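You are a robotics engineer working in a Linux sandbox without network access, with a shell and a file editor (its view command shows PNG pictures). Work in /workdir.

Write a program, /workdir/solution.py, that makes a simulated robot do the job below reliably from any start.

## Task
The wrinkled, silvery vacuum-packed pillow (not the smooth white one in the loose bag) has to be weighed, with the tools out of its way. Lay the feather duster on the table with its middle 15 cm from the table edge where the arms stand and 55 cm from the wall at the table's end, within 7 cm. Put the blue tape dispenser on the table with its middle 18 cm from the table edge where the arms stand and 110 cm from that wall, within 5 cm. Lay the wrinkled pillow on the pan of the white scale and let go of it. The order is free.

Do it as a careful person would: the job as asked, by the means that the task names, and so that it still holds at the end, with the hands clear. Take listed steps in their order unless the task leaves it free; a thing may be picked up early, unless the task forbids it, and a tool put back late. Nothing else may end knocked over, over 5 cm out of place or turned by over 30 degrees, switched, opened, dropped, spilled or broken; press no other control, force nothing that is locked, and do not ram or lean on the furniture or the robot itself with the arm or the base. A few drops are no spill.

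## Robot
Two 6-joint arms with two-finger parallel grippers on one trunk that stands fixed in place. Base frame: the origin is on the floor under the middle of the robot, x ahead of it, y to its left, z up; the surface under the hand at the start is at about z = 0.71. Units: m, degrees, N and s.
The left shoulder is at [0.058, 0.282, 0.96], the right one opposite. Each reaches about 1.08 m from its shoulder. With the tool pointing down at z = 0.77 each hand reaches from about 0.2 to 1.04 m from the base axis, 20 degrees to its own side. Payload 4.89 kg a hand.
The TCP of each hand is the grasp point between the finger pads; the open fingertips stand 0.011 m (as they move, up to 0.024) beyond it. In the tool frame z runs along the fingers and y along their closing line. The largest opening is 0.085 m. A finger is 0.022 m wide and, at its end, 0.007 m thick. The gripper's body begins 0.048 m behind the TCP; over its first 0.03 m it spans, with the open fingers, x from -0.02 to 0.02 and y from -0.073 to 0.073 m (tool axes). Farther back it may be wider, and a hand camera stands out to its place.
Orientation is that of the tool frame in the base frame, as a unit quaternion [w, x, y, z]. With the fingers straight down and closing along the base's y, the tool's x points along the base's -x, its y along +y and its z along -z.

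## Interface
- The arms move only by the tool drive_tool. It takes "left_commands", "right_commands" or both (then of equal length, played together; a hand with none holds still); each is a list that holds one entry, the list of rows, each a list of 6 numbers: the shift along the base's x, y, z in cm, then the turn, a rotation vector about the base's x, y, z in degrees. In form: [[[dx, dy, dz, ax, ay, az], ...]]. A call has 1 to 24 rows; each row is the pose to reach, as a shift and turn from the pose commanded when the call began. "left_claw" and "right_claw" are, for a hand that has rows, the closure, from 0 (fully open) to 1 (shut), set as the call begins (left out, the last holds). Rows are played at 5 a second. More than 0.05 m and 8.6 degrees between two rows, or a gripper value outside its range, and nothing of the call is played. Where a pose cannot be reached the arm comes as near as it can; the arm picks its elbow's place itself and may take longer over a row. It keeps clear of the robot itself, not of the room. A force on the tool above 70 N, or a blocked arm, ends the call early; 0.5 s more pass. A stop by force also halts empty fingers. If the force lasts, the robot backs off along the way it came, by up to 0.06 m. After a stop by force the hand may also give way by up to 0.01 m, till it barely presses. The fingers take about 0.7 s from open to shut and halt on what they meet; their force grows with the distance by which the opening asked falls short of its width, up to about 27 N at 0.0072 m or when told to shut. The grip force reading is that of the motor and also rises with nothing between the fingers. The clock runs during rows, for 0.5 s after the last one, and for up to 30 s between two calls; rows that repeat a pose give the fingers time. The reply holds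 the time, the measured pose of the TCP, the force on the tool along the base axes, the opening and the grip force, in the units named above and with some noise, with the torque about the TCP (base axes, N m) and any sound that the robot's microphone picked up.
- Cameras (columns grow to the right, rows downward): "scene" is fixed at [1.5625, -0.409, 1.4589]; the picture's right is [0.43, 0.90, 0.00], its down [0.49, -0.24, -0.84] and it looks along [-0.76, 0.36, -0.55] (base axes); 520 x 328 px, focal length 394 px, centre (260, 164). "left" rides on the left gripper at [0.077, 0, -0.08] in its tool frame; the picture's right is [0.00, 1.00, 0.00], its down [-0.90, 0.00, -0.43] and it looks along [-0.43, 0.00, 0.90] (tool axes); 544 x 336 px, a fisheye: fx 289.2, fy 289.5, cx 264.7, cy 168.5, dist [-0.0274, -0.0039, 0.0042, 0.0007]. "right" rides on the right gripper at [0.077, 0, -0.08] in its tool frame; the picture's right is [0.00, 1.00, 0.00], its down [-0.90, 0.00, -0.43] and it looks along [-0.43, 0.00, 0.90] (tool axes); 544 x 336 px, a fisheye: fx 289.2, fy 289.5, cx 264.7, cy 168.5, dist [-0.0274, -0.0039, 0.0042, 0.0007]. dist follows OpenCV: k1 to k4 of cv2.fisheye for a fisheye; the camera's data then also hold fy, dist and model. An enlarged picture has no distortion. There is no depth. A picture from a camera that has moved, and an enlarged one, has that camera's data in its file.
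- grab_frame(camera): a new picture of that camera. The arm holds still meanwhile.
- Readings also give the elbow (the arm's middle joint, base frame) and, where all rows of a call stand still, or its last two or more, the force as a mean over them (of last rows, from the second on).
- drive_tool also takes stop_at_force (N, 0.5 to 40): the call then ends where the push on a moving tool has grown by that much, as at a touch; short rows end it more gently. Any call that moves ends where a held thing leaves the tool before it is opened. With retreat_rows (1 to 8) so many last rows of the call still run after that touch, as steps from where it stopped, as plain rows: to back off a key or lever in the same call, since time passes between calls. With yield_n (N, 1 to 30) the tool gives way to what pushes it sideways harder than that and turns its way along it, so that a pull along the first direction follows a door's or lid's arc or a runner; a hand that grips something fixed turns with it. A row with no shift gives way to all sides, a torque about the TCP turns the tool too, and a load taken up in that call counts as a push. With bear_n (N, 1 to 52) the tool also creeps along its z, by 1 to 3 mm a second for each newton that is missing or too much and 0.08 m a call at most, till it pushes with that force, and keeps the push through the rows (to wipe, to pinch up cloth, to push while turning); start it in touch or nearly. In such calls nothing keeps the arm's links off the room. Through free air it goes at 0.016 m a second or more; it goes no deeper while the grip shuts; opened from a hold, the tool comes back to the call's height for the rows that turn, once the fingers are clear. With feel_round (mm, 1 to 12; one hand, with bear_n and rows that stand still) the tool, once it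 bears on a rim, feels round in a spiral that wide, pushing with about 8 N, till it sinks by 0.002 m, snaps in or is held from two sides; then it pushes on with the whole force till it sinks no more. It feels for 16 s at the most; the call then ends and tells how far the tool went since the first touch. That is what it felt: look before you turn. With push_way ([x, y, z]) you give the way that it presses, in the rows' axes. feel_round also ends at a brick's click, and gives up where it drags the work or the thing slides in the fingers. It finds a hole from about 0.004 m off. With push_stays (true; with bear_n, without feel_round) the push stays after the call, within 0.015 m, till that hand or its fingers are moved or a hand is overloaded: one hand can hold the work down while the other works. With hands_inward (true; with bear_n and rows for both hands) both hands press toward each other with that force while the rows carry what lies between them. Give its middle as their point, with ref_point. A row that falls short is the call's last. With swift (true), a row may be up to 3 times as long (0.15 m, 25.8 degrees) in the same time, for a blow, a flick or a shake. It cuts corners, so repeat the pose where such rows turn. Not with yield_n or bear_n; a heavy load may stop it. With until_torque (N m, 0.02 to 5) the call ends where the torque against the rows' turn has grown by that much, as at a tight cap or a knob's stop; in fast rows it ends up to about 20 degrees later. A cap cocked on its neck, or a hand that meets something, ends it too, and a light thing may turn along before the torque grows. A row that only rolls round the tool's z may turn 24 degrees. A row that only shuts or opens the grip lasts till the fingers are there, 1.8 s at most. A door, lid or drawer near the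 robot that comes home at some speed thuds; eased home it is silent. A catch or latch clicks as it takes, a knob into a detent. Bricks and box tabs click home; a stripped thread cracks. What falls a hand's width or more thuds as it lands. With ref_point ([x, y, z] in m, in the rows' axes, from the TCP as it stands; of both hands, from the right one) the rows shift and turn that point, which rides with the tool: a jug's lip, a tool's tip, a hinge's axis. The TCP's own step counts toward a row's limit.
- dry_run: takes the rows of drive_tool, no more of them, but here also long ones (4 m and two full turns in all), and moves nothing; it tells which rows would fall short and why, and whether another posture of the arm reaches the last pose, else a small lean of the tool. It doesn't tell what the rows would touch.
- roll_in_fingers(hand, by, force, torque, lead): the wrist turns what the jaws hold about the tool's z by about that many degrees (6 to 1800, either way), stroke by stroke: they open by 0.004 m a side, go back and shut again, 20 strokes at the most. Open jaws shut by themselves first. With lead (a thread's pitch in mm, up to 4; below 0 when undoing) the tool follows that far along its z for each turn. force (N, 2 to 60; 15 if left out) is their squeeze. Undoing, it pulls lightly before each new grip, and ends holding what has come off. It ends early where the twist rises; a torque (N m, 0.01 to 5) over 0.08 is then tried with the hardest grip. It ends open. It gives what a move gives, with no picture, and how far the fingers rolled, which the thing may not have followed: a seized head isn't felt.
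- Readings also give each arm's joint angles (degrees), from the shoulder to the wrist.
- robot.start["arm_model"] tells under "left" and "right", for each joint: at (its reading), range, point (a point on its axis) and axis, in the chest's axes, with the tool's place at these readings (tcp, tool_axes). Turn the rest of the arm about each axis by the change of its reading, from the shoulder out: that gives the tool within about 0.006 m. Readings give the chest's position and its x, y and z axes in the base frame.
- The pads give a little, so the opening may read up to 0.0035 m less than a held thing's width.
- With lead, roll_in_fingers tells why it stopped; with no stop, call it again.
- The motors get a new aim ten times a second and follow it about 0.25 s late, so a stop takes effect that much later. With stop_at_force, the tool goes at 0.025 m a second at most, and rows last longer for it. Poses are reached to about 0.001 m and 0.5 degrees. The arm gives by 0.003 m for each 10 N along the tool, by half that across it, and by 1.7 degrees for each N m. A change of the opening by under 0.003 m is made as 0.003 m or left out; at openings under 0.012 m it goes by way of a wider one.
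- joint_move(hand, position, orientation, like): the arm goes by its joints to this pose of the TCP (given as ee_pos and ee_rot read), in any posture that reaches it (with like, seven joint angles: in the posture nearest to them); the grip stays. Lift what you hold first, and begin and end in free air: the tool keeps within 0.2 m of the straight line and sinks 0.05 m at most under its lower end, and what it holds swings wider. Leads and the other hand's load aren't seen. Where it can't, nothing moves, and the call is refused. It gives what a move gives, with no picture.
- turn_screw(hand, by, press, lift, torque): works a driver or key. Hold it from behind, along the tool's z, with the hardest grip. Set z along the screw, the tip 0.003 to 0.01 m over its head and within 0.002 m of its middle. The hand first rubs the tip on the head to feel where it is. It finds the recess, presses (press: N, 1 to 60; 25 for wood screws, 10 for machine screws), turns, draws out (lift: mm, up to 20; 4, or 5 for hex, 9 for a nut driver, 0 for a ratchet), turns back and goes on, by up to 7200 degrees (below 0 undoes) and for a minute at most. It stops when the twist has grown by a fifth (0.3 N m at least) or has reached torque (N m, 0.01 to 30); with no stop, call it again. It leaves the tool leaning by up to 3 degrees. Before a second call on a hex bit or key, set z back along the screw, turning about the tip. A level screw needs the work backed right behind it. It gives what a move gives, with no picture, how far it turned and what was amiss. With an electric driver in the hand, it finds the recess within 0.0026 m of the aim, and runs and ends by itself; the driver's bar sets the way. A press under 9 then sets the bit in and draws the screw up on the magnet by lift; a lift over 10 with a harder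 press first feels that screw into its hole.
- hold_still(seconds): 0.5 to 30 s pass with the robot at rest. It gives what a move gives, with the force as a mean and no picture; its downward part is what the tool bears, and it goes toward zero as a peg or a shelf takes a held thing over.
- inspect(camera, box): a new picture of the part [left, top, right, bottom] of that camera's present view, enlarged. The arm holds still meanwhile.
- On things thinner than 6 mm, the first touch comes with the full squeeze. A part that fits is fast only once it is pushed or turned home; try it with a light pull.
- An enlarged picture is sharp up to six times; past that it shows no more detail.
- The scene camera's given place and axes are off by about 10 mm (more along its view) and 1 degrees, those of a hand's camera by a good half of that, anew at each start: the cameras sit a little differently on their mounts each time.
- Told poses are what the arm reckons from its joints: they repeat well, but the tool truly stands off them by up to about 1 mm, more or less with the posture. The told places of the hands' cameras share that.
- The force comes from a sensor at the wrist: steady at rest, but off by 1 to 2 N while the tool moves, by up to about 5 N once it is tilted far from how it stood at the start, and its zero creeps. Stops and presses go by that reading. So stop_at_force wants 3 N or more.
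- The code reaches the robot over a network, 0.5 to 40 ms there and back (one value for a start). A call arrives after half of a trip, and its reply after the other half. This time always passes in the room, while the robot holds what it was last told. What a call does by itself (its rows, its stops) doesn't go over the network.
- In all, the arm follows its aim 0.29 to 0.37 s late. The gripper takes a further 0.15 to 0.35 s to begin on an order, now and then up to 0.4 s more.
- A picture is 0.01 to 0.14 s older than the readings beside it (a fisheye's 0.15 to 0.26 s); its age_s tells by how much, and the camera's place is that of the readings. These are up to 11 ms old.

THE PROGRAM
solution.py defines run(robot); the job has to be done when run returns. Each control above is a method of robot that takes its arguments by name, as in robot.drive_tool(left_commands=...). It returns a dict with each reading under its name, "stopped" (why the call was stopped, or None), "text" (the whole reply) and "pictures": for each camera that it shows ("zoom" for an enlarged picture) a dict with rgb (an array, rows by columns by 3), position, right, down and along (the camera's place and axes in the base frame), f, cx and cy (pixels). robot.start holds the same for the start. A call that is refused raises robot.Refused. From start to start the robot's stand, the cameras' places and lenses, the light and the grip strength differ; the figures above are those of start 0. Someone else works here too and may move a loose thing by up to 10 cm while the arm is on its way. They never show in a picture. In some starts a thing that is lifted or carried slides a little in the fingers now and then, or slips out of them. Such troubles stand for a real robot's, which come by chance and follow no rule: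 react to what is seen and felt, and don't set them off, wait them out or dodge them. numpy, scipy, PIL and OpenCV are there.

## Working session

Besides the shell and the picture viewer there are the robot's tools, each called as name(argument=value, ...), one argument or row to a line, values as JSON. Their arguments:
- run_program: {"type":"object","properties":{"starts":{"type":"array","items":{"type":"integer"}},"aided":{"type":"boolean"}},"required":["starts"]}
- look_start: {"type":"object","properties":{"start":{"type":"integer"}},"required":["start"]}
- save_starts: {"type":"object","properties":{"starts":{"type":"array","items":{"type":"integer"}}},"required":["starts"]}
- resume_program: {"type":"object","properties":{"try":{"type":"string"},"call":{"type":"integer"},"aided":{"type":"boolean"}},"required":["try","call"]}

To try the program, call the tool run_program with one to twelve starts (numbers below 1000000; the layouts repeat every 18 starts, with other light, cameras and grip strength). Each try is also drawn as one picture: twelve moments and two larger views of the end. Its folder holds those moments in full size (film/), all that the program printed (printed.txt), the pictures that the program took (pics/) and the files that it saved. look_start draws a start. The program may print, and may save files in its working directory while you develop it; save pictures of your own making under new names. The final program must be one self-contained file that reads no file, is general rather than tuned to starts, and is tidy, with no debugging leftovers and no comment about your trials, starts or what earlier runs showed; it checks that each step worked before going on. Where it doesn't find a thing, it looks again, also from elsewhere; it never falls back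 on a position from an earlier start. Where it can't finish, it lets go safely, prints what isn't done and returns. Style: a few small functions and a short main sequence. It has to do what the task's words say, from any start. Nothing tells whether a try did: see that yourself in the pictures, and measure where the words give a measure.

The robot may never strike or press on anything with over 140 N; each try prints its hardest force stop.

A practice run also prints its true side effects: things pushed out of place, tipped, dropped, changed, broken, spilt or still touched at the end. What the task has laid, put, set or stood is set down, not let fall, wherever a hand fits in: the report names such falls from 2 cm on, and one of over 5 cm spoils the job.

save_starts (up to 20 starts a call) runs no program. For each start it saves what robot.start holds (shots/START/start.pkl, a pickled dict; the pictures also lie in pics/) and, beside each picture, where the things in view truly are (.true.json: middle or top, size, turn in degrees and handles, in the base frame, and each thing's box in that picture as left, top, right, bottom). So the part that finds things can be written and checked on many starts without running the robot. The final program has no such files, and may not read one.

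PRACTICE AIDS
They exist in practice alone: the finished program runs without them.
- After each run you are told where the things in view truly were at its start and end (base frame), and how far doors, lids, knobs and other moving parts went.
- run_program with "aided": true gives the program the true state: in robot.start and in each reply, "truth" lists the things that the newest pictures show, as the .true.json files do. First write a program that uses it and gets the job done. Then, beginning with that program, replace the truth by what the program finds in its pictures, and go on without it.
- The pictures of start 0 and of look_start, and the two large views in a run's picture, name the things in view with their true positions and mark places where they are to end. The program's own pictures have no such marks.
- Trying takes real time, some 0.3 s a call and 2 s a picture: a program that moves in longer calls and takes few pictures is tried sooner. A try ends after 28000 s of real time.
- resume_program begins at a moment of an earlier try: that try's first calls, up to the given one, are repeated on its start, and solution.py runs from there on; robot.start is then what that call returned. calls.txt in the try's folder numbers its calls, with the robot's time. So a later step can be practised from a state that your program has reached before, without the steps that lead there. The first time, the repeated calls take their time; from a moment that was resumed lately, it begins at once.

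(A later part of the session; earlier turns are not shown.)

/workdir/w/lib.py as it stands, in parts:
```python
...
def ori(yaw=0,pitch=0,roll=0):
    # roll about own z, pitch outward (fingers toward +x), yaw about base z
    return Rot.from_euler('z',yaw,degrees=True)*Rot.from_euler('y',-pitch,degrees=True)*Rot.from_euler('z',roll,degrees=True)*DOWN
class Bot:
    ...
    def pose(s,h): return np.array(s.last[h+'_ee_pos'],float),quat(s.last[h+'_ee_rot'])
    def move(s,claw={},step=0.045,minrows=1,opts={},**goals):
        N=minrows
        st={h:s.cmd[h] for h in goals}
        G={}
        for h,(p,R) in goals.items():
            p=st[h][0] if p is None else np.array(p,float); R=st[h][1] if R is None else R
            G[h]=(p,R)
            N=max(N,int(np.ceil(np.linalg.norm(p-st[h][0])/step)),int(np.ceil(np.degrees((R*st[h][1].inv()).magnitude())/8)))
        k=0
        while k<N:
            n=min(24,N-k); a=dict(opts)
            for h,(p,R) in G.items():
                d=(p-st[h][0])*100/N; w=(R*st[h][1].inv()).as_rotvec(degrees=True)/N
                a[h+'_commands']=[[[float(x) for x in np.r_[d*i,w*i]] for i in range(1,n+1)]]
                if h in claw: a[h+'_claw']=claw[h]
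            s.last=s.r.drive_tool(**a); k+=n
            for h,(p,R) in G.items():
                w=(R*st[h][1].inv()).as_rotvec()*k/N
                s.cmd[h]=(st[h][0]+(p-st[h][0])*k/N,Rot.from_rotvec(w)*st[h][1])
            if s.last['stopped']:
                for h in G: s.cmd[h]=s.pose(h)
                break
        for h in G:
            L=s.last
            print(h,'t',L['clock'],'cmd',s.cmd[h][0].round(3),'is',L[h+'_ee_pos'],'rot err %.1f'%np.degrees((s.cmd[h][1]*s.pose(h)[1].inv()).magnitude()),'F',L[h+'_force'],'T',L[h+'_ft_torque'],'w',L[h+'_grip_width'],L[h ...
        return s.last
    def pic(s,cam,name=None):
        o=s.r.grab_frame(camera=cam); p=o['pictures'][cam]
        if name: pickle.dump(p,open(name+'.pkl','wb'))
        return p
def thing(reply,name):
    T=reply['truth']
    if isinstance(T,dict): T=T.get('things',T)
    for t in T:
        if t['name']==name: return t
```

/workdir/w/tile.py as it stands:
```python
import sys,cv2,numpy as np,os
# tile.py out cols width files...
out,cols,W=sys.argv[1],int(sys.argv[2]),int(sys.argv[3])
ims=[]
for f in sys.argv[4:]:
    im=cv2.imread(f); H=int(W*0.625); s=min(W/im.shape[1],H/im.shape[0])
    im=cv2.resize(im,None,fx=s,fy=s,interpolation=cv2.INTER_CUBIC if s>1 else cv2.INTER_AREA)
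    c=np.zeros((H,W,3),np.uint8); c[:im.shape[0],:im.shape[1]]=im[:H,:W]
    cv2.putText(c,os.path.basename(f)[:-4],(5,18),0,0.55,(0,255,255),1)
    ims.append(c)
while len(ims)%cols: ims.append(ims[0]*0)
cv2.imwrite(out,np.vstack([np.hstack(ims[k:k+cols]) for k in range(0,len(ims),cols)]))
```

run_program(
  starts=[0],
  aided=true,
)

```text
start 0: the program ran to its end; ended at 63 s after 48 calls; force stops 0; side effects: none; picture: runs/003_start0/film.png
truly, at the start (base frame, m): feather duster middle [0.98, 0.386, 0.727], turned -170.0 degrees; packing table back strip top [0.365, -0.25, 0.71], turned 90.0 degrees; tape dispenser middle [0.586, -0.152, 0.758], turned 90.0 degrees; vacuum-packed pillow middle [0.92, -0.059, 0.74]; parcel scale pan top [0.618, -0.15, 0.728], turned -90.0 degrees; packing tape roll middle [0.55, 0.3, 0.734], turned 90.0 degrees; packing tape roll middle [0.555, 0.44, 0.734], turned 90.0 degrees; tape brake middle [0.622, -0.189, 0.758], turned to -0.0 degrees (shut 0.0, open 2.0); shipping label middle [0.55, 0.14, 0.71], turned -98.0 degrees; packing tape roll middle [0.618, -0.15, 0.758], turned to 0.0 degrees (shut 0.0, open 360.0); parcel scale middle [0.6, -0.15, 0.719], turned -90.0 degrees; parcel scale tare button middle [0.514, -0.205, 0.729], slid to -0.0 (shut 0.0, open 0.002); bag bundle middle [0.819, 0.548, 0.78]
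truly, at the end (base frame, m): feather duster middle [0.983, 0.386, 0.727], turned -170.0 degrees; tape dispenser middle [0.586, -0.152, 0.758], turned 90.0 degrees; vacuum-packed pillow middle [0.92, -0.059, 0.74]; parcel scale pan top [0.618, -0.15, 0.728], turned -90.0 degrees; bag bundle middle [0.819, 0.548, 0.78]; tape brake middle [0.622, -0.189, 0.758], turned to -0.0 degrees (shut 0.0, open 2.0); flattened film scrap middle [1.134, 0.564, 0.713], turned 132.0 degrees; packing tape roll middle [0.618, -0.15, 0.758], turned to 0.0 degrees (shut 0.0, open 360.0); parcel scale middle [0.6, -0.15, 0.719], turned -90.0 degrees; parcel scale tare button middle [0.514, -0.205, 0.729], slid to -0.0 (shut 0.0, open 0.002); duct tape strip middle [1.331, 0.6, 0.892], turned -110.0 degrees; packing tape roll middle [0.555, 0.44, 0.734], turned 90.0 degrees; packing tape roll middle [0.55, 0.3, 0.734], turned 90.0 degrees
truly, parts that move: tape brake turns from 0 (shut) to 2 (open) degrees: -0 at the start, -0 to -0 on the way, -0 at the end; packing tape roll turns from 0 (shut) to 360 (open) degrees: 0 at the start, 0 to 0 on the way, 0 at the end; parcel scale tare button slides from 0 (shut) to 2 (open) mm: -0 at the start, -0 to -0 on the way, -0 at the end
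d [0.93  0.377 0.738] is [0.9303, 0.377, 0.7435] rot err 0.2 F [-2.3, 0.3, 9.7] T [-0.01, 0.17, -0.02] w 0.0356 23.2 None
left t 41.6 cmd [0.93  0.377 0.8  ] is [0.9296, 0.3775, 0.7995] rot err 0.2 F [1.1, 0.4, -0.7] T [-0.05, 0.11, -0.02] w 0.0352 22.1 None
{'name': 'feather duster', 'centre': [0.981, 0.385, 0.782], 'size': [0.427, 0.086, 0.046], 'yaw': -170.0, 'tilt': 4, 'foot_top_z': [0.746, 0.818]}
left t 44.9 cmd [0.931 0.377 0.744] is [0.9307, 0.3773, 0.7437] rot err 0.0 F [0.6, 0.1, 1.3] T [-0.03, 0.07, 0.01] w 0.0352 22.1 stopped in row 7 (left hand): the force on the tool changed by as much as was asked; the commanded pose now lies on the row's line, as far along as the tool got
left t 47.5 cmd [0.931 0.377 0.744] is [0.9304, 0.3776, 0.7438] rot err 0.0 F [0.3, 0.5, 0.3] T [-0.05, 0.01, 0.0] w 0.0852 0.1 None
left t 48.6 cmd [0.93  0.377 0.8  ] is [0.9292, 0.3772, 0.799] rot err 0.3 F [0.4, -0.4, -0.4] T [0.07, 0.03, 0.01] w 0.0852 0.1 None
{'name': 'feather duster', 'centre': [0.981, 0.386, 0.727], 'size': [0.427, 0.086, 0.046], 'yaw': -170.0, 'tilt': 2, 'foot_top_z': [0.696, 0.758]}
left t 49.6 cmd [0.98  0.386 0.8  ] is [0.9793, 0.3861, 0.8001] rot err 0.2 F [0.3, 0.2, 0.9] T [-0.02, 0.02, -0.01] w 0.0852 0.0 None
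left t 52.8 cmd [0.98  0.386 0.738] is [0.9793, 0.3864, 0.7381] rot err 0.1 F [0.5, -0.3, 0.3] T [0.05, 0.07, 0.01] w 0.0852 0.0 None
left t 55.2 cmd [0.98  0.386 0.738] is [0.9797, 0.3861, 0.7416] rot err 0.1 F [-1.9, -0.3, 6.5] T [0.05, 0.14, 0.06] w 0.0308 23.4 None
left t 56.3 cmd [0.98  0.386 0.8  ] is [0.9797, 0.386, 0.7996] rot err 0.1 F [0.1, 0.3, -0.3] T [-0.01, -0.07, 0.0] w 0.0296 23.0 None
{'name': 'feather duster', 'centre': [0.983, 0.386, 0.784], 'size': [0.427, 0.086, 0.046], 'yaw': -170.0, 'tilt': 4, 'foot_top_z': [0.748, 0.82]}
left t 59.7 cmd [0.98  0.386 0.742] is [0.98, 0.3861, 0.7417] rot err 0.0 F [-0.7, -0.4, 1.0] T [0.1, -0.12, 0.02] w 0.0296 23.4 stopped in row 7 (left hand): the force on the tool changed by as much as was asked; the commanded pose now lies on the row's line, as far along as the tool got
left t 62.4 cmd [0.98  0.386 0.742] is [0.9792, 0.3862, 0.7415] rot err 0.0 F [0.4, -0.6, 0.7] T [0.1, 0.05, 0.02] w 0.0852 0.1 None
left t 63.4 cmd [0.98  0.386 0.8  ] is [0.9797, 0.3859, 0.7993] rot err 0.0 F [0.3, 0.1, 0.2] T [0.01, 0.02, 0.01] w 0.0852 0.0 None
{'name': 'feather duster', 'centre': [0.983, 0.386, 0.727], 'size': [0.427, 0.086, 0.046], 'yaw': -170.0, 'tilt': 2, 'foot_top_z': [0.696, 0.758]}
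```

```bash
cd /workdir; cut -c1-250 runs/003_start0/printed.txt; ls runs/003_start0/pics | grep png
```

```text
right t 2.5 cmd [ 0.9  -0.08  0.82] is [0.8998, -0.0804, 0.8209] rot err 0.1 F [0.0, 0.3, 0.7] T [-0.05, -0.01, -0.01] w 0.0 16.1 None
left t 2.5 cmd [0.9   0.372 0.85 ] is [0.9001, 0.3716, 0.8506] rot err 0.2 F [-0.2, -0.1, 0.2] T [0.03, -0.04, 0.01] w 0.0852 0.1 None
right t 3.3 cmd [ 0.9   -0.08   0.815] is [0.9, -0.0806, 0.8149] rot err 0.1 F [0.2, 0.1, 0.4] T [0.0, 0.03, 0.01] w 0.0 15.7 None
right t 5.3 cmd [ 0.9   -0.081  0.792] is [0.9004, -0.0807, 0.7919] rot err 0.0 F [-0.1, -0.2, 2.5] T [0.01, 0.06, -0.02] w 0.0 15.8 stopped in row 7 (right hand): the force on the tool changed by as much as was asked; the commanded pose now lies on 
right t 6.5 cmd [ 0.9   -0.081  0.789] is [0.8999, -0.0803, 0.7901] rot err 0.1 F [-0.1, -0.4, 4.1] T [0.03, -0.03, -0.01] w 0.0 15.8 None
right t 7.8 cmd [ 0.9   -0.081  0.786] is [0.9006, -0.0804, 0.788] rot err 0.2 F [-0.4, -0.2, 6.2] T [-0.01, 0.03, -0.01] w 0.0 15.7 None
right t 9.0 cmd [ 0.9   -0.081  0.783] is [0.9006, -0.0801, 0.7858] rot err 0.2 F [-0.6, -0.5, 7.6] T [0.0, 0.01, 0.0] w 0.0 16.0 None
right t 10.0 cmd [ 0.9   -0.08   0.815] is [0.8995, -0.0801, 0.8138] rot err 0.1 F [-0.1, -0.2, -0.3] T [0.02, -0.01, -0.02] w 0.0 16.2 None
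right t 11.1 cmd [ 0.85  -0.08   0.815] is [0.8492, -0.0794, 0.8136] rot err 0.2 F [0.3, -0.1, 0.2] T [0.02, 0.07, -0.02] w 0.0 16.0 None
right t 13.1 cmd [ 0.849 -0.079  0.789] is [0.8493, -0.079, 0.7889] rot err 0.0 F [-0.3, -0.4, 2.6] T [0.02, 0.02, -0.01] w 0.0 16.2 stopped in row 8 (right hand): the force on the tool changed by as much as was asked; the commanded pose now lies on 
right t 13.9 cmd [ 0.85  -0.08   0.815] is [0.85, -0.0805, 0.8139] rot err 0.1 F [0.0, 0.0, 0.1] T [-0.01, 0.0, -0.01] w 0.0 16.2 None
right t 14.8 cmd [ 0.835 -0.08   0.815] is [0.8354, -0.0803, 0.8144] rot err 0.0 F [0.6, 0.0, 0.1] T [0.0, 0.1, -0.01] w 0.0 16.0 None
right t 17.0 cmd [ 0.836 -0.08   0.784] is [0.8355, -0.0803, 0.7838] rot err 0.0 F [-0.3, 0.1, 2.6] T [-0.02, 0.05, 0.0] w 0.0 15.6 stopped in row 9 (right hand): the force on the tool changed by as much as was asked; the commanded pose now lies on t
right t 17.9 cmd [ 0.835 -0.08   0.815] is [0.8345, -0.0799, 0.8144] rot err 0.0 F [0.2, 0.0, -0.4] T [0.0, 0.05, -0.03] w 0.0 16.2 None
right t 18.7 cmd [ 0.82  -0.08   0.815] is [0.8201, -0.0801, 0.8147] rot err 0.1 F [0.1, 0.1, 0.0] T [-0.03, 0.01, 0.0] w 0.0 16.3 None
right t 21.1 cmd [ 0.82 -0.08  0.78] is [0.8197, -0.0801, 0.7802] rot err 0.0 F [-1.0, -0.4, 2.8] T [0.0, 0.03, -0.01] w 0.0 15.4 stopped in row 9 (right hand): the force on the tool changed by as much as was asked; the commanded pose now lies on the
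right t 21.9 cmd [ 0.82  -0.08   0.815] is [0.8201, -0.08, 0.8146] rot err 0.1 F [0.7, 0.0, -0.3] T [0.0, 0.09, -0.01] w 0.0 15.5 None
right t 23.6 cmd [ 0.92  -0.25   0.815] is [0.9201, -0.2504, 0.8145] rot err 0.2 F [0.6, 0.4, 0.0] T [-0.07, 0.08, -0.02] w 0.0 15.9 None
right t 25.8 cmd [ 0.92  -0.251  0.786] is [0.9205, -0.2509, 0.786] rot err 0.0 F [0.4, -0.8, 2.4] T [0.01, 0.08, -0.01] w 0.0 15.8 stopped in row 8 (right hand): the force on the tool changed by as much as was asked; the commanded pose now lies on t
right t 26.6 cmd [ 0.92  -0.25   0.815] is [0.9193, -0.2491, 0.8139] rot err 0.0 F [0.5, 0.2, -0.1] T [-0.04, 0.06, -0.01] w 0.0 15.8 None
right t 27.5 cmd [ 0.92  -0.28   0.815] is [0.9192, -0.2798, 0.8144] rot err 0.1 F [0.1, -0.6, 0.1] T [0.09, 0.01, -0.01] w 0.0 15.9 None
right t 30.1 cmd [ 0.92  -0.28   0.777] is [0.9202, -0.2797, 0.7773] rot err 0.0 F [0.2, -0.7, 2.9] T [-0.03, 0.07, 0.0] w 0.0 16.0 stopped in row 10 (right hand): the force on the tool changed by as much as was asked; the commanded pose now lies on 
right t 30.9 cmd [ 0.92  -0.28   0.815] is [0.9189, -0.2794, 0.8139] rot err 0.1 F [0.4, -0.1, 0.3] T [0.01, 0.06, -0.02] w 0.0 15.6 None
{'name': 'vacuum-packed pillow', 'centre': [0.92, -0.059, 0.74], 'corners': [[0.783, 0.144, 0.743], [0.856, -0.304, 0.743], [1.049, -0.288, 0.735], [0.917, 0.282, 0.71]], 'top_z': 0.775}
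right t 34.0 cmd [ 0.7  -0.3   0.95] is [0.6991, -0.299, 0.9496] rot err 0.1 F [0.2, 0.4, 0.4] T [-0.05, 0.04, -0.02] w 0.0 16.1 None
left t 35.0 cmd [0.93  0.377 0.8  ] is [0.9298, 0.3773, 0.801] rot err 0.4 F [0.6, -0.3, 0.3] T [0.04, 0.06, 0.01] w 0.0852 0.1 None
left t 38.1 cmd [0.93  0.377 0.738] is [0.9308, 0.3771, 0.7383] rot err 0.3 F [0.8, -0.1, 0.8] T [0.05, 0.08, 0.01] w 0.0852 0.1 None
left t 40.5 cmd [0.93  0.377 0.738] is [0.9303, 0.377, 0.7435] rot err 0.2 F [-2.3, 0.3, 9.7] T [-0.01, 0.17, -0.02] w 0.0356 23.2 None
left t 41.6 cmd [0.93  0.377 0.8  ] is [0.9296, 0.3775, 0.7995] rot err 0.2 F [1.1, 0.4, -0.7] T [-0.05, 0.11, -0.02] w 0.0352 22.1 None
{'name': 'feather duster', 'centre': [0.981, 0.385, 0.782], 'size': [0.427, 0.086, 0.046], 'yaw': -170.0, 'tilt': 4, 'foot_top_z': [0.746, 0.818]}
left t 44.9 cmd [0.931 0.377 0.744] is [0.9307, 0.3773, 0.7437] rot err 0.0 F [0.6, 0.1, 1.3] T [-0.03, 0.07, 0.01] w 0.0352 22.1 stopped in row 7 (left hand): the force on the tool changed by as much as was asked; the commanded pose now lies on the 
left t 47.5 cmd [0.931 0.377 0.744] is [0.9304, 0.3776, 0.7438] rot err 0.0 F [0.3, 0.5, 0.3] T [-0.05, 0.01, 0.0] w 0.0852 0.1 None
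left t 48.6 cmd [0.93  0.377 0.8  ] is [0.9292, 0.3772, 0.799] rot err 0.3 F [0.4, -0.4, -0.4] T [0.07, 0.03, 0.01] w 0.0852 0.1 None
{'name': 'feather duster', 'centre': [0.981, 0.386, 0.727], 'size': [0.427, 0.086, 0.046], 'yaw': -170.0, 'tilt': 2, 'foot_top_z': [0.696, 0.758]}
left t 49.6 cmd [0.98  0.386 0.8  ] is [0.9793, 0.3861, 0.8001] rot err 0.2 F [0.3, 0.2, 0.9] T [-0.02, 0.02, -0.01] w 0.0852 0.0 None
left t 52.8 cmd [0.98  0.386 0.738] is [0.9793, 0.3864, 0.7381] rot err 0.1 F [0.5, -0.3, 0.3] T [0.05, 0.07, 0.01] w 0.0852 0.0 None
left t 55.2 cmd [0.98  0.386 0.738] is [0.9797, 0.3861, 0.7416] rot err 0.1 F [-1.9, -0.3, 6.5] T [0.05, 0.14, 0.06] w 0.0308 23.4 None
left t 56.3 cmd [0.98  0.386 0.8  ] is [0.9797, 0.386, 0.7996] rot err 0.1 F [0.1, 0.3, -0.3] T [-0.01, -0.07, 0.0] w 0.0296 23.0 None
{'name': 'feather duster', 'centre': [0.983, 0.386, 0.784], 'size': [0.427, 0.086, 0.046], 'yaw': -170.0, 'tilt': 4, 'foot_top_z': [0.748, 0.82]}
left t 59.7 cmd [0.98  0.386 0.742] is [0.98, 0.3861, 0.7417] rot err 0.0 F [-0.7, -0.4, 1.0] T [0.1, -0.12, 0.02] w 0.0296 23.4 stopped in row 7 (left hand): the force on the tool changed by as much as was asked; the commanded pose now lies on the r
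left t 62.4 cmd [0.98  0.386 0.742] is [0.9792, 0.3862, 0.7415] rot err 0.0 F [0.4, -0.6, 0.7] T [0.1, 0.05, 0.02] w 0.0852 0.1 None
left t 63.4 cmd [0.98  0.386 0.8  ] is [0.9797, 0.3859, 0.7993] rot err 0.0 F [0.3, 0.1, 0.2] T [0.01, 0.02, 0.01] w 0.0852 0.0 None
{'name': 'feather duster', 'centre': [0.983, 0.386, 0.727], 'size': [0.427, 0.086, 0.046], 'yaw': -170.0, 'tilt': 2, 'foot_top_z': [0.696, 0.758]}
000_left.png
000_right.png
000_scene.png
008_scene.png
028_scene.png
035_left.png
037_left.png
038_scene.png
043_scene.png
048_left.png
050_left.png
051_scene.png
056_scene.png
```

```bash
cd /workdir; cat >> w/lib.py <<'E'
_log=open('log.txt','w')
def print(*a):
    _log.write(' '.join(str(x) for x in a)+'\n'); _log.flush()
def tr(robot,*names):
    o=robot.grab_frame(camera='scene')
    for n in names:
        t=thing(o,n); print('   >>',n,t and [v for k,v in t.items() if k not in('name','box')])
PIL='vacuum-packed pillow'
E
sed -i "s/L\['stopped'\])/(L['stopped'] or '')[:60])/" w/lib.py
cat > w/e3.py <<'E'
def run(robot):
    b=Bot(robot)
    # tail: from (0.90,0.17) to (0.917,0.28)
    b.move(left=([0.905,0.215,0.85],ori(90,0)),right=([0.92,-0.10,0.85],ori(0,0)),claw={'left':0.2})
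    b.pic('left')
    b.move(left=([0.905,0.215,0.738],None),opts={'stop_at_force':5},step=0.01)
    b.move(left=(None,None),claw={'left':1},minrows=6)
    b.pic('left')
    for z in (0.76,0.80,0.85):
        b.move(left=([0.905,0.215,z],None),step=0.01)
        b.move(left=(None,None),minrows=3)
        tr(robot,PIL)
    b.move(left=([0.905,0.215,0.74],None),step=0.01)
    b.move(left=(None,None),claw={'left':0},minrows=6)
    b.move(left=([0.8,0.3,0.95],None))
    tr(robot,PIL)
    b.move(right=([0.92,-0.06,0.79],None))
    b.move(right=([0.92,-0.06,0.755],None),step=0.005)
    b.pic('right');tr(robot,PIL)
    b.move(right=(None,None),claw={'right':1},minrows=8)
    b.pic('right');tr(robot,PIL)
    b.move(right=([0.92,-0.06,0.83],None),step=0.01)
    b.move(right=(None,None),minrows=3)
    b.pic('right');tr(robot,PIL)
E
cat w/lib.py w/e3.py > solution.py
```

```text
(no output)
```

run_program(
  starts=[0],
  aided=true,
)

```text
start 0: the program ran to its end; ended at 37 s after 29 calls; force stops 0; side effects: none; picture: runs/004_start0/film.png
truly, at the start (base frame, m): feather duster middle [0.98, 0.386, 0.727], turned -170.0 degrees; packing table back strip top [0.365, -0.25, 0.71], turned 90.0 degrees; tape dispenser middle [0.586, -0.152, 0.758], turned 90.0 degrees; vacuum-packed pillow middle [0.92, -0.059, 0.74]; parcel scale pan top [0.618, -0.15, 0.728], turned -90.0 degrees; packing tape roll middle [0.55, 0.3, 0.734], turned 90.0 degrees; packing tape roll middle [0.555, 0.44, 0.734], turned 90.0 degrees; tape brake middle [0.622, -0.189, 0.758], turned to -0.0 degrees (shut 0.0, open 2.0); shipping label middle [0.55, 0.14, 0.71], turned -98.0 degrees; packing tape roll middle [0.618, -0.15, 0.758], turned to 0.0 degrees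 (shut 0.0, open 360.0); parcel scale middle [0.6, -0.15, 0.719], turned -90.0 degrees; parcel scale tare button middle [0.514, -0.205, 0.729], slid to -0.0 (shut 0.0, open 0.002); bag bundle middle [0.819, 0.548, 0.78]
truly, at the end (base frame, m): feather duster middle [0.98, 0.386, 0.727], turned -170.0 degrees; packing table back strip top [0.365, -0.25, 0.71], turned 90.0 degrees; tape dispenser middle [0.586, -0.152, 0.758], turned 90.0 degrees; vacuum-packed pillow middle [0.917, -0.059, 0.74]; bag bundle middle [0.819, 0.548, 0.78]; packing tape roll middle [0.618, -0.15, 0.758], turned to 0.0 degrees (shut 0.0, open 360.0); tape brake middle [0.622, -0.189, 0.758], turned to -0.0 degrees (shut 0.0, open 2.0); packing tape roll middle [0.55, 0.3, 0.734], turned 90.0 degrees; parcel scale middle [0.6, -0.15, 0.719], turned -90.0 degrees; packing tape roll middle [0.555, 0.44, 0.734], turned 90.0 degrees; shipping label middle [0.55, 0.14, 0.71], turned -98.0 degrees
truly, parts that move: tape brake turns from 0 (shut) to 2 (open) degrees: -0 at the start, -0 to -0 on the way, -0 at the end; packing tape roll turns from 0 (shut) to 360 (open) degrees: 0 at the start, 0 to 0 on the way, 0 at the end; parcel scale tare button slides from 0 (shut) to 2 (open) mm: -0 at the start, -0 to -0 on the way, -0 at the end
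```

```bash
cd /workdir; R=$(ls -d runs/* | tail -1); cat $R/log.txt; ls $R/pics | grep png | xargs
```

```text
left t 3.3 cmd [0.905 0.215 0.85 ] is [0.905, 0.2152, 0.8493] rot err 0.2 F [0.3, 0.4, -0.6] T [-0.06, 0.01, -0.02] w 0.0684 0.1 
right t 3.3 cmd [ 0.92 -0.1   0.85] is [0.9189, -0.1003, 0.8501] rot err 0.2 F [0.0, -0.1, 0.2] T [0.02, -0.01, -0.01] w 0.0852 0.0 
left t 8.4 cmd [0.905 0.215 0.738] is [0.9053, 0.215, 0.7381] rot err 0.2 F [-0.3, -0.3, -0.3] T [0.06, -0.07, 0.01] w 0.0684 0.1 
left t 11.1 cmd [0.905 0.215 0.738] is [0.9054, 0.2149, 0.7382] rot err 0.2 F [0.5, -0.6, 0.2] T [0.06, -0.03, 0.03] w 0.0068 27.3 
left t 12.3 cmd [0.905 0.215 0.76 ] is [0.9051, 0.2149, 0.7597] rot err 0.1 F [0.2, -0.3, -0.8] T [0.04, 0.0, 0.03] w 0.0068 26.8 
left t 13.6 cmd [0.905 0.215 0.76 ] is [0.9051, 0.2149, 0.7595] rot err 0.1 F [0.2, -0.4, -1.0] T [0.05, -0.01, 0.03] w 0.0068 26.6 
   >> vacuum-packed pillow [[0.918, -0.059, 0.742], [[0.878, 0.282, 0.736], [0.857, -0.304, 0.743], [1.05, -0.286, 0.736], [0.908, 0.278, 0.723]], 0.782]
left t 15.2 cmd [0.905 0.215 0.8  ] is [0.905, 0.2146, 0.7996] rot err 0.1 F [1.2, -0.9, -2.2] T [0.09, 0.13, 0.03] w 0.0064 27.3 
left t 16.5 cmd [0.905 0.215 0.8  ] is [0.9049, 0.2146, 0.7995] rot err 0.1 F [0.9, -0.9, -2.0] T [0.09, 0.08, 0.03] w 0.0064 26.9 
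   >> vacuum-packed pillow [[0.918, -0.058, 0.753], [[0.877, 0.281, 0.776], [0.857, -0.302, 0.743], [1.05, -0.284, 0.732], [0.907, 0.278, 0.763]], 0.814]
left t 18.1 cmd [0.905 0.215 0.85 ] is [0.9054, 0.2144, 0.8496] rot err 0.1 F [0.4, -0.7, -2.0] T [0.06, 0.03, 0.01] w 0.0064 27.0 
left t 19.4 cmd [0.905 0.215 0.85 ] is [0.9054, 0.2144, 0.8496] rot err 0.1 F [0.6, -0.4, -2.0] T [0.02, 0.05, 0.03] w 0.0064 27.2 
   >> vacuum-packed pillow [[0.917, -0.052, 0.772], [[0.876, 0.28, 0.826], [0.855, -0.293, 0.735], [1.048, -0.275, 0.729], [0.906, 0.277, 0.812]], 0.858]
left t 22.2 cmd [0.905 0.215 0.74 ] is [0.905, 0.2149, 0.7403] rot err 0.2 F [0.4, 0.9, -0.1] T [-0.04, 0.04, 0.02] w 0.0064 26.5 
left t 24.9 cmd [0.905 0.215 0.74 ] is [0.905, 0.2149, 0.7402] rot err 0.2 F [0.4, 0.2, -0.6] T [-0.03, 0.04, 0.02] w 0.0852 0.0 
left t 26.7 cmd [0.8  0.3  0.95] is [0.7995, 0.2997, 0.9498] rot err 0.1 F [0.5, -0.3, -1.1] T [0.05, 0.07, 0.01] w 0.0852 0.0 
   >> vacuum-packed pillow [[0.917, -0.057, 0.74], [[0.878, 0.284, 0.726], [0.855, -0.302, 0.743], [1.048, -0.285, 0.735], [0.906, 0.284, 0.71]], 0.775]
right t 27.6 cmd [ 0.92 -0.06  0.79] is [0.9179, -0.0873, 0.8299] rot err 0.2 F [0.1, -0.1, 0.1] T [0.01, -0.01, 0.0] w 0.0852 0.2 
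right t 29.8 cmd [ 0.92  -0.06   0.755] is [0.9183, -0.0872, 0.7949] rot err 0.4 F [0.2, 0.3, 0.3] T [-0.04, 0.04, -0.01] w 0.0852 0.1 
   >> vacuum-packed pillow [[0.917, -0.057, 0.74], [[0.878, 0.284, 0.726], [0.855, -0.302, 0.743], [1.048, -0.285, 0.735], [0.906, 0.284, 0.71]], 0.775]
right t 33.5 cmd [ 0.92  -0.06   0.755] is [0.9182, -0.0872, 0.7948] rot err 0.4 F [0.0, 0.2, 0.2] T [-0.03, 0.01, -0.01] w 0.0 21.8 
   >> vacuum-packed pillow [[0.917, -0.059, 0.74], [[0.878, 0.283, 0.726], [0.856, -0.304, 0.743], [1.049, -0.286, 0.735], [0.907, 0.282, 0.71]], 0.775]
right t 35.6 cmd [ 0.92 -0.06  0.83] is [0.9169, -0.0884, 0.8508] rot err 0.6 F [0.4, 0.5, -0.1] T [-0.07, 0.06, -0.01] w 0.0 21.7 
right t 36.8 cmd [ 0.92 -0.06  0.83] is [0.9168, -0.0883, 0.8507] rot err 0.6 F [0.4, 0.5, 0.2] T [-0.07, 0.06, -0.02] w 0.0 21.3 
   >> vacuum-packed pillow [[0.917, -0.059, 0.74], [[0.878, 0.283, 0.726], [0.856, -0.304, 0.743], [1.049, -0.286, 0.735], [0.907, 0.282, 0.71]], 0.775]
000_left.png 000_right.png 000_scene.png 002_left.png 006_left.png 010_scene.png 013_scene.png 016_scene.png 021_scene.png 024_right.png 025_scene.png 027_right.png 028_scene.png 031_right.png 032_scene.png
```

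```bash
cd /workdir; P=runs/004_start0/pics; python3 w/tile.py w/t.png 2 700 $P/002_left.png $P/006_left.png $P/013_scene.png $P/016_scene.png; sed -n 18,26p runs/004_start0/calls.txt | cut -c1-300
```

```text
18 26.7 s grab_frame
19 27.6 s drive_tool
20 29.8 s drive_tool
21 29.8 s grab_frame
22 29.9 s grab_frame
23 33.5 s drive_tool
24 33.5 s grab_frame
25 33.6 s grab_frame
26 35.6 s drive_tool
```

View /workdir/w/t.png

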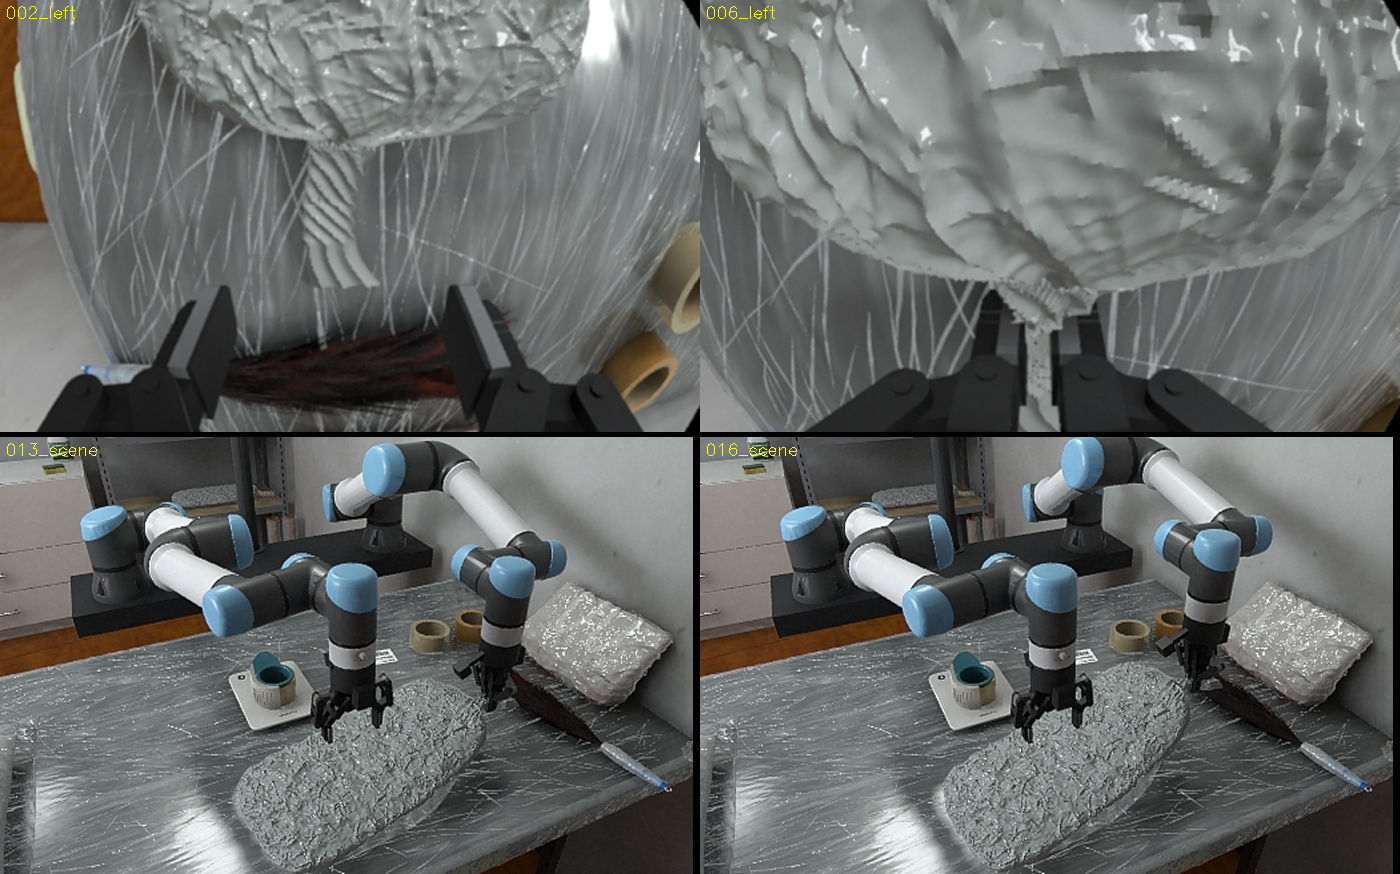

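```bash
cd /workdir; cat > w/e4.py <<'E'
def run(robot):
    b=Bot(robot)
    for R,zs in ((ori(0,15),(0.77,0.76,0.75)),(ori(0,15,90),(0.77,0.755,0.74))):
        b.move(right=([0.91,-0.08,0.83],R),claw={'right':0})
        b.move(right=([0.915,-0.08,0.79],None))
        for z in zs: b.move(right=([0.92,-0.08,z],None),step=0.005)
        b.pic('right');tr(robot,PIL)
        b.move(right=(None,None),claw={'right':1},minrows=8)
        b.pic('right');tr(robot,PIL)
        b.move(right=([0.91,-0.08,0.83],None),step=0.01)
        b.move(right=(None,None),minrows=3)
        b.pic('right');tr(robot,PIL)
        b.move(right=([0.92,-0.08,0.77],None),step=0.01,opts={'stop_at_force':8})
        b.move(right=(None,None),claw={'right':0},minrows=6)
        b.move(right=([0.91,-0.08,0.83],None))
E
cat w/lib.py w/e4.py > solution.py
```

```text
(no output)
```

run_program(
  starts=[0],
  aided=true,
)

```text
start 0: the program ran to its end; ended at 41 s after 34 calls; force stops 0; side effects: none; picture: runs/005_start0/film.png
truly, at the start (base frame, m): feather duster middle [0.98, 0.386, 0.727], turned -170.0 degrees; packing table back strip top [0.365, -0.25, 0.71], turned 90.0 degrees; tape dispenser middle [0.586, -0.152, 0.758], turned 90.0 degrees; vacuum-packed pillow middle [0.92, -0.059, 0.74]; parcel scale pan top [0.618, -0.15, 0.728], turned -90.0 degrees; packing tape roll middle [0.55, 0.3, 0.734], turned 90.0 degrees; packing tape roll middle [0.555, 0.44, 0.734], turned 90.0 degrees; tape brake middle [0.622, -0.189, 0.758], turned to -0.0 degrees (shut 0.0, open 2.0); shipping label middle [0.55, 0.14, 0.71], turned -98.0 degrees; packing tape roll middle [0.618, -0.15, 0.758], turned to 0.0 degrees (shut 0.0, open 360.0); parcel scale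 middle [0.6, -0.15, 0.719], turned -90.0 degrees; parcel scale tare button middle [0.514, -0.205, 0.729], slid to -0.0 (shut 0.0, open 0.002); bag bundle middle [0.819, 0.548, 0.78]
truly, at the end (base frame, m): feather duster middle [0.98, 0.386, 0.727], turned -170.0 degrees; packing table back strip top [0.365, -0.25, 0.71], turned 90.0 degrees; tape dispenser middle [0.586, -0.152, 0.758], turned 90.0 degrees; vacuum-packed pillow middle [0.896, -0.064, 0.74]; parcel scale pan top [0.618, -0.15, 0.728], turned -90.0 degrees; packing tape roll middle [0.55, 0.3, 0.734], turned 90.0 degrees; packing tape roll middle [0.555, 0.44, 0.734], turned 90.0 degrees; shipping label middle [0.55, 0.14, 0.71], turned -98.0 degrees; packing tape roll middle [0.618, -0.15, 0.758], turned to 0.0 degrees (shut 0.0, open 360.0); tape brake middle [0.622, -0.189, 0.758], turned to -0.0 degrees (shut 0.0, open 2.0); parcel scale middle [0.6, -0.15, 0.719], turned -90.0 degrees; bag bundle middle [0.819, 0.548, 0.78]; parcel scale tare button middle [0.514, -0.205, 0.729], slid to -0.0 (shut 0.0, open 0.002)
truly, parts that move: tape brake turns from 0 (shut) to 2 (open) degrees: -0 at the start, -0 to -0 on the way, -0 at the end; packing tape roll turns from 0 (shut) to 360 (open) degrees: 0 at the start, 0 to 0 on the way, 0 at the end; parcel scale tare button slides from 0 (shut) to 2 (open) mm: -0 at the start, -0 to -0 on the way, -0 at the end
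```

```bash
cd /workdir; R=$(ls -d runs/* | tail -1); cat $R/log.txt; ls $R/pics | grep png | xargs
```

```text
right t 3.3 cmd [ 0.91 -0.08  0.83] is [0.9103, -0.0806, 0.8306] rot err 0.3 F [0.4, 0.6, 0.2] T [-0.08, 0.07, -0.03] w 0.0852 0.0 
right t 5.0 cmd [ 0.915 -0.08   0.79 ] is [0.9148, -0.0796, 0.7902] rot err 0.3 F [0.4, 0.3, -0.3] T [-0.04, 0.04, -0.02] w 0.0852 0.1 
right t 6.6 cmd [ 0.92 -0.08  0.77] is [0.9199, -0.0797, 0.7764] rot err 0.4 F [-3.4, 0.5, 9.3] T [-0.07, 0.13, -0.01] w 0.0856 1.2 
right t 7.9 cmd [ 0.92 -0.08  0.76] is [0.9201, -0.0789, 0.7714] rot err 0.7 F [-3.4, 1.6, 16.8] T [-0.13, 0.12, -0.04] w 0.0864 2.0 
right t 9.1 cmd [ 0.92 -0.08  0.75] is [0.9207, -0.0791, 0.7663] rot err 0.8 F [-4.0, 0.4, 25.1] T [-0.11, 0.15, -0.04] w 0.0872 3.0 
   >> vacuum-packed pillow [[0.921, -0.059, 0.74], [[0.785, 0.144, 0.747], [0.856, -0.303, 0.746], [1.049, -0.287, 0.738], [0.917, 0.281, 0.71]], 0.775]
right t 11.8 cmd [ 0.92 -0.08  0.75] is [0.9211, -0.0794, 0.771] rot err 0.9 F [-7.5, -1.2, 32.8] T [-0.09, 0.19, -0.05] w 0.0616 21.5 
   >> vacuum-packed pillow [[0.922, -0.059, 0.743], [[0.786, 0.142, 0.756], [0.842, -0.29, 0.748], [1.05, -0.286, 0.746], [0.912, 0.282, 0.724]], 0.779]
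right t 13.7 cmd [ 0.912 -0.08   0.813] is [0.9124, -0.0796, 0.813] rot err 0.0 F [0.1, 0.4, -0.3] T [-0.05, 0.0, -0.03] w 0.0 18.1 stopped in row 8 (right hand): the held thing left the tool;
right t 14.9 cmd [ 0.912 -0.08   0.813] is [0.9124, -0.0796, 0.8131] rot err 0.2 F [0.4, 0.4, -0.3] T [-0.05, 0.02, -0.03] w 0.0 20.1 
   >> vacuum-packed pillow [[0.919, -0.068, 0.74], [[0.782, 0.135, 0.743], [0.855, -0.312, 0.743], [1.049, -0.296, 0.735], [0.916, 0.273, 0.71]], 0.775]
right t 17.1 cmd [ 0.918 -0.08   0.79 ] is [0.9177, -0.08, 0.7896] rot err 0.0 F [-1.1, 0.3, 4.1] T [-0.09, 0.11, -0.02] w 0.0 20.3 stopped in row 5 (right hand): the force on the tool changed
right t 20.4 cmd [ 0.918 -0.08   0.79 ] is [0.9178, -0.0803, 0.7896] rot err 0.0 F [0.8, 0.6, -0.1] T [-0.08, 0.11, -0.02] w 0.0852 0.0 
right t 21.3 cmd [ 0.91 -0.08  0.83] is [0.9091, -0.0803, 0.8267] rot err 0.1 F [0.8, 0.5, -0.4] T [-0.06, 0.1, -0.02] w 0.0852 0.0 
right t 24.3 cmd [ 0.91 -0.08  0.83] is [0.9091, -0.0796, 0.8278] rot err 0.4 F [0.5, 0.7, -0.1] T [-0.09, 0.06, -0.04] w 0.0852 0.0 
right t 25.1 cmd [ 0.915 -0.08   0.79 ] is [0.914, -0.0802, 0.7895] rot err 0.3 F [-0.6, 0.6, 2.1] T [-0.05, 0.17, 0.0] w 0.0852 0.5 
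right t 26.8 cmd [ 0.92 -0.08  0.77] is [0.9178, -0.08, 0.7745] rot err 0.8 F [-5.0, 0.4, 12.8] T [-0.04, 0.69, 0.01] w 0.0868 1.9 
right t 28.2 cmd [ 0.92  -0.08   0.755] is [0.9183, -0.0797, 0.7667] rot err 0.9 F [-7.1, 0.1, 24.6] T [0.0, 0.85, 0.03] w 0.0864 1.6 
right t 29.6 cmd [ 0.92 -0.08  0.74] is [0.9185, -0.0794, 0.7601] rot err 0.6 F [-8.6, -0.5, 37.8] T [-0.03, 0.91, 0.04] w 0.0864 0.5 
   >> vacuum-packed pillow [[0.922, -0.063, 0.74], [[0.888, 0.281, 0.725], [0.858, -0.307, 0.749], [1.052, -0.291, 0.739], [0.917, 0.276, 0.71]], 0.776]
right t 32.4 cmd [ 0.92 -0.08  0.74] is [0.9177, -0.0784, 0.7575] rot err 0.5 F [-12.4, -1.3, 34.3] T [-0.05, 0.29, -0.05] w 0.082 16.5 
   >> vacuum-packed pillow [[0.924, -0.063, 0.741], [[0.888, 0.281, 0.725], [0.846, -0.296, 0.741], [1.055, -0.29, 0.74], [0.917, 0.277, 0.71]], 0.777]
right t 34.2 cmd [ 0.913 -0.08   0.796] is [0.9128, -0.0797, 0.7956] rot err 0.0 F [0.2, 0.9, 0.1] T [-0.12, 0.06, -0.05] w 0.022 2.3 stopped in row 7 (right hand): the held thing left the tool;
right t 35.4 cmd [ 0.913 -0.08   0.796] is [0.9128, -0.0797, 0.7957] rot err 0.0 F [0.6, 0.6, 0.5] T [-0.08, 0.08, -0.04] w 0.0 22.0 
   >> vacuum-packed pillow [[0.931, -0.062, 0.74], [[0.785, 0.134, 0.743], [0.879, -0.309, 0.743], [1.071, -0.284, 0.736], [0.916, 0.278, 0.711]], 0.775]
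right t 36.9 cmd [ 0.915 -0.08   0.79 ] is [0.9154, -0.0795, 0.79] rot err 0.0 F [-1.4, 0.5, 4.7] T [-0.13, 0.09, -0.05] w 0.0 21.7 stopped in row 3 (right hand): the force on the tool changed
right t 40.6 cmd [ 0.915 -0.08   0.79 ] is [0.9149, -0.0795, 0.7917] rot err 0.1 F [1.4, 0.5, 1.1] T [-0.08, 0.08, -0.04] w 0.0856 0.1 
right t 41.5 cmd [ 0.91 -0.08  0.83] is [0.9093, -0.08, 0.8268] rot err 0.0 F [0.4, 0.1, -0.1] T [-0.02, 0.07, -0.01] w 0.0852 0.0 
000_left.png 000_right.png 000_scene.png 007_right.png 008_scene.png 010_right.png 011_scene.png 014_right.png 015_scene.png 026_right.png 027_scene.png 029_right.png 030_scene.png 033_right.png 034_scene.png
```

```bash
cd /workdir; python3 - <<'E'
s=open('w/lib.py').read()
s=s.replace("st={h:s.cmd[h] for h in goals}","st={h:s.pose(h) for h in goals}")
open('w/lib.py','w').write(s)
E
cat > w/e5.py <<'E'
def frame(z,y):
    z=np.array(z,float); z/=np.linalg.norm(z); y=np.array(y,float); y-=z*(y@z); y/=np.linalg.norm(y)
    return Rot.from_matrix(np.c_[np.cross(y,z),y,z])
def paddle(inward,a,b,camin=True):
    # inward: horizontal unit vector; a: inward lean; b: outward lean
    n=np.r_[inward,0]; up=np.array([0,0,1.]); s=np.cross(n,up); s*=np.sign(s[0])
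    z=np.sin(np.radians(a))*n-np.cos(np.radians(a))*up
    x=np.cos(np.radians(a))*n+np.sin(np.radians(a))*up
    z=np.cos(np.radians(b))*z+np.sin(np.radians(b))*s
    if not camin: x=-x
    return Rot.from_matrix(np.c_[x,np.cross(z,x),z])
def run(robot):
    b=Bot(robot)
    b.move(right=([0.618,-0.117,0.83],ori()),claw={'right':0.53})
    b.move(right=([0.618,-0.117,0.772],ori()),opts={'stop_at_force':5},step=0.01)
    b.move(right=(None,None),claw={'right':1},minrows=4)
    b.pic('right')
    b.move(right=([0.618,-0.117,0.80],ori()),step=0.02)
    tr(robot,'tape dispenser')
    b.move(right=([0.447,-0.465,0.80],ori()))
    b.move(right=([0.447,-0.465,0.745],ori()),opts={'stop_at_force':4},step=0.01)
    b.move(right=(None,None),claw={'right':0.53},minrows=4)
    b.move(right=([0.447,-0.465,0.85],ori()))
    tr(robot,'tape dispenser')
    u=np.array([-0.15,1]);u/=np.linalg.norm(u)
    RL=paddle(-u,30,5); RR=paddle(u,30,10)
    L=np.array([0.892,0.215,0.727]); R=np.array([0.955,-0.33,0.727])
    b.move(left=(L+[0,0,0.12],RL),right=(R+[0,0,0.12],RR),claw={'left':0,'right':0})
    b.pic('left');b.pic('right')
    b.move(left=(L,RL),right=(R,RR),opts={'stop_at_force':5},step=0.02)
    b.pic('left');b.pic('right'); tr(robot,PIL)
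    U=np.r_[u,0]
    b.move(left=(L-0.06*U,RL),right=(R+0.06*U,RR),opts={'stop_at_force':8},step=0.01)
    b.pic('left');b.pic('right'); tr(robot,PIL)
    for k in range(1):
        l,r=b.pose('left')[0],b.pose('right')[0]
        b.move(left=(l+[0,0,0.05],RL),right=(r+[0,0,0.05],RR),step=0.01)
        b.move(left=(None,None),right=(None,None),minrows=3)
        b.pic('left');b.pic('right'); tr(robot,PIL)
E
cat w/lib.py w/e5.py > solution.py
```

```text
(no output)
```

run_program(
  starts=[0],
  aided=true,
)

```text
start 0: the program ran to its end; ended at 32 s after 27 calls; force stops 0; side effects: packed pillow is still touched; picture: runs/006_start0/film.png
truly, at the start (base frame, m): feather duster middle [0.98, 0.386, 0.727], turned -170.0 degrees; packing table back strip top [0.365, -0.25, 0.71], turned 90.0 degrees; tape dispenser middle [0.586, -0.152, 0.758], turned 90.0 degrees; vacuum-packed pillow middle [0.92, -0.059, 0.74]; parcel scale pan top [0.618, -0.15, 0.728], turned -90.0 degrees; packing tape roll middle [0.55, 0.3, 0.734], turned 90.0 degrees; packing tape roll middle [0.555, 0.44, 0.734], turned 90.0 degrees; tape brake middle [0.622, -0.189, 0.758], turned to -0.0 degrees (shut 0.0, open 2.0); shipping label middle [0.55, 0.14, 0.71], turned -98.0 degrees; packing tape roll middle [0.618, -0.15, 0.758], turned to 0.0 degrees (shut 0.0, open 360.0); parcel scale middle [0.6, -0.15, 0.719], turned -90.0 degrees; parcel scale tare button middle [0.514, -0.205, 0.729], slid to -0.0 (shut 0.0, open 0.002); bag bundle middle [0.819, 0.548, 0.78]
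truly, at the end (base frame, m): feather duster middle [0.98, 0.386, 0.727], turned -170.0 degrees; packing table back strip top [0.365, -0.25, 0.71], turned 90.0 degrees; tape dispenser middle [0.415, -0.504, 0.74], turned 89.0 degrees; vacuum-packed pillow middle [0.92, -0.056, 0.759]; parcel scale pan top [0.618, -0.15, 0.728], turned -90.0 degrees; shipping label middle [0.55, 0.14, 0.71], turned -98.0 degrees; bag bundle middle [0.819, 0.548, 0.78]; packing tape roll middle [0.55, 0.3, 0.734], turned 90.0 degrees; parcel scale middle [0.6, -0.15, 0.719], turned -90.0 degrees; packing tape roll middle [0.555, 0.44, 0.734], turned 90.0 degrees
truly, parts that move: tape brake turns from 0 (shut) to 2 (open) degrees: -0 at the start, -0 to -0 on the way, -0 at the end; packing tape roll turns from 0 (shut) to 360 (open) degrees: 0 at the start, 0 to 0 on the way, 0 at the end; parcel scale tare button slides from 0 (shut) to 2 (open) mm: -0 at the start, -0 to -0 on the way, -0 at the end; packing tape roll turns from 0 (shut) to 360 (open) degrees: 0.5 at the start, 0.5 to 0.5 on the way, 0.5 at the end; packing tape roll turns from 0 (shut) to 360 (open) degrees: 0.5 at the start, 0.5 to 0.5 on the way, 0.5 at the end; packing tape roll turns from 0 (shut) to 360 (open) degrees: 0.1 at the start, 0.1 to 0.1 on the way, 0.1 at the end; packing tape roll turns from 0 (shut) to 360 (open) degrees: 0.1 at the start, 0.1 to 0.1 on the way, 0.1 at the end
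```

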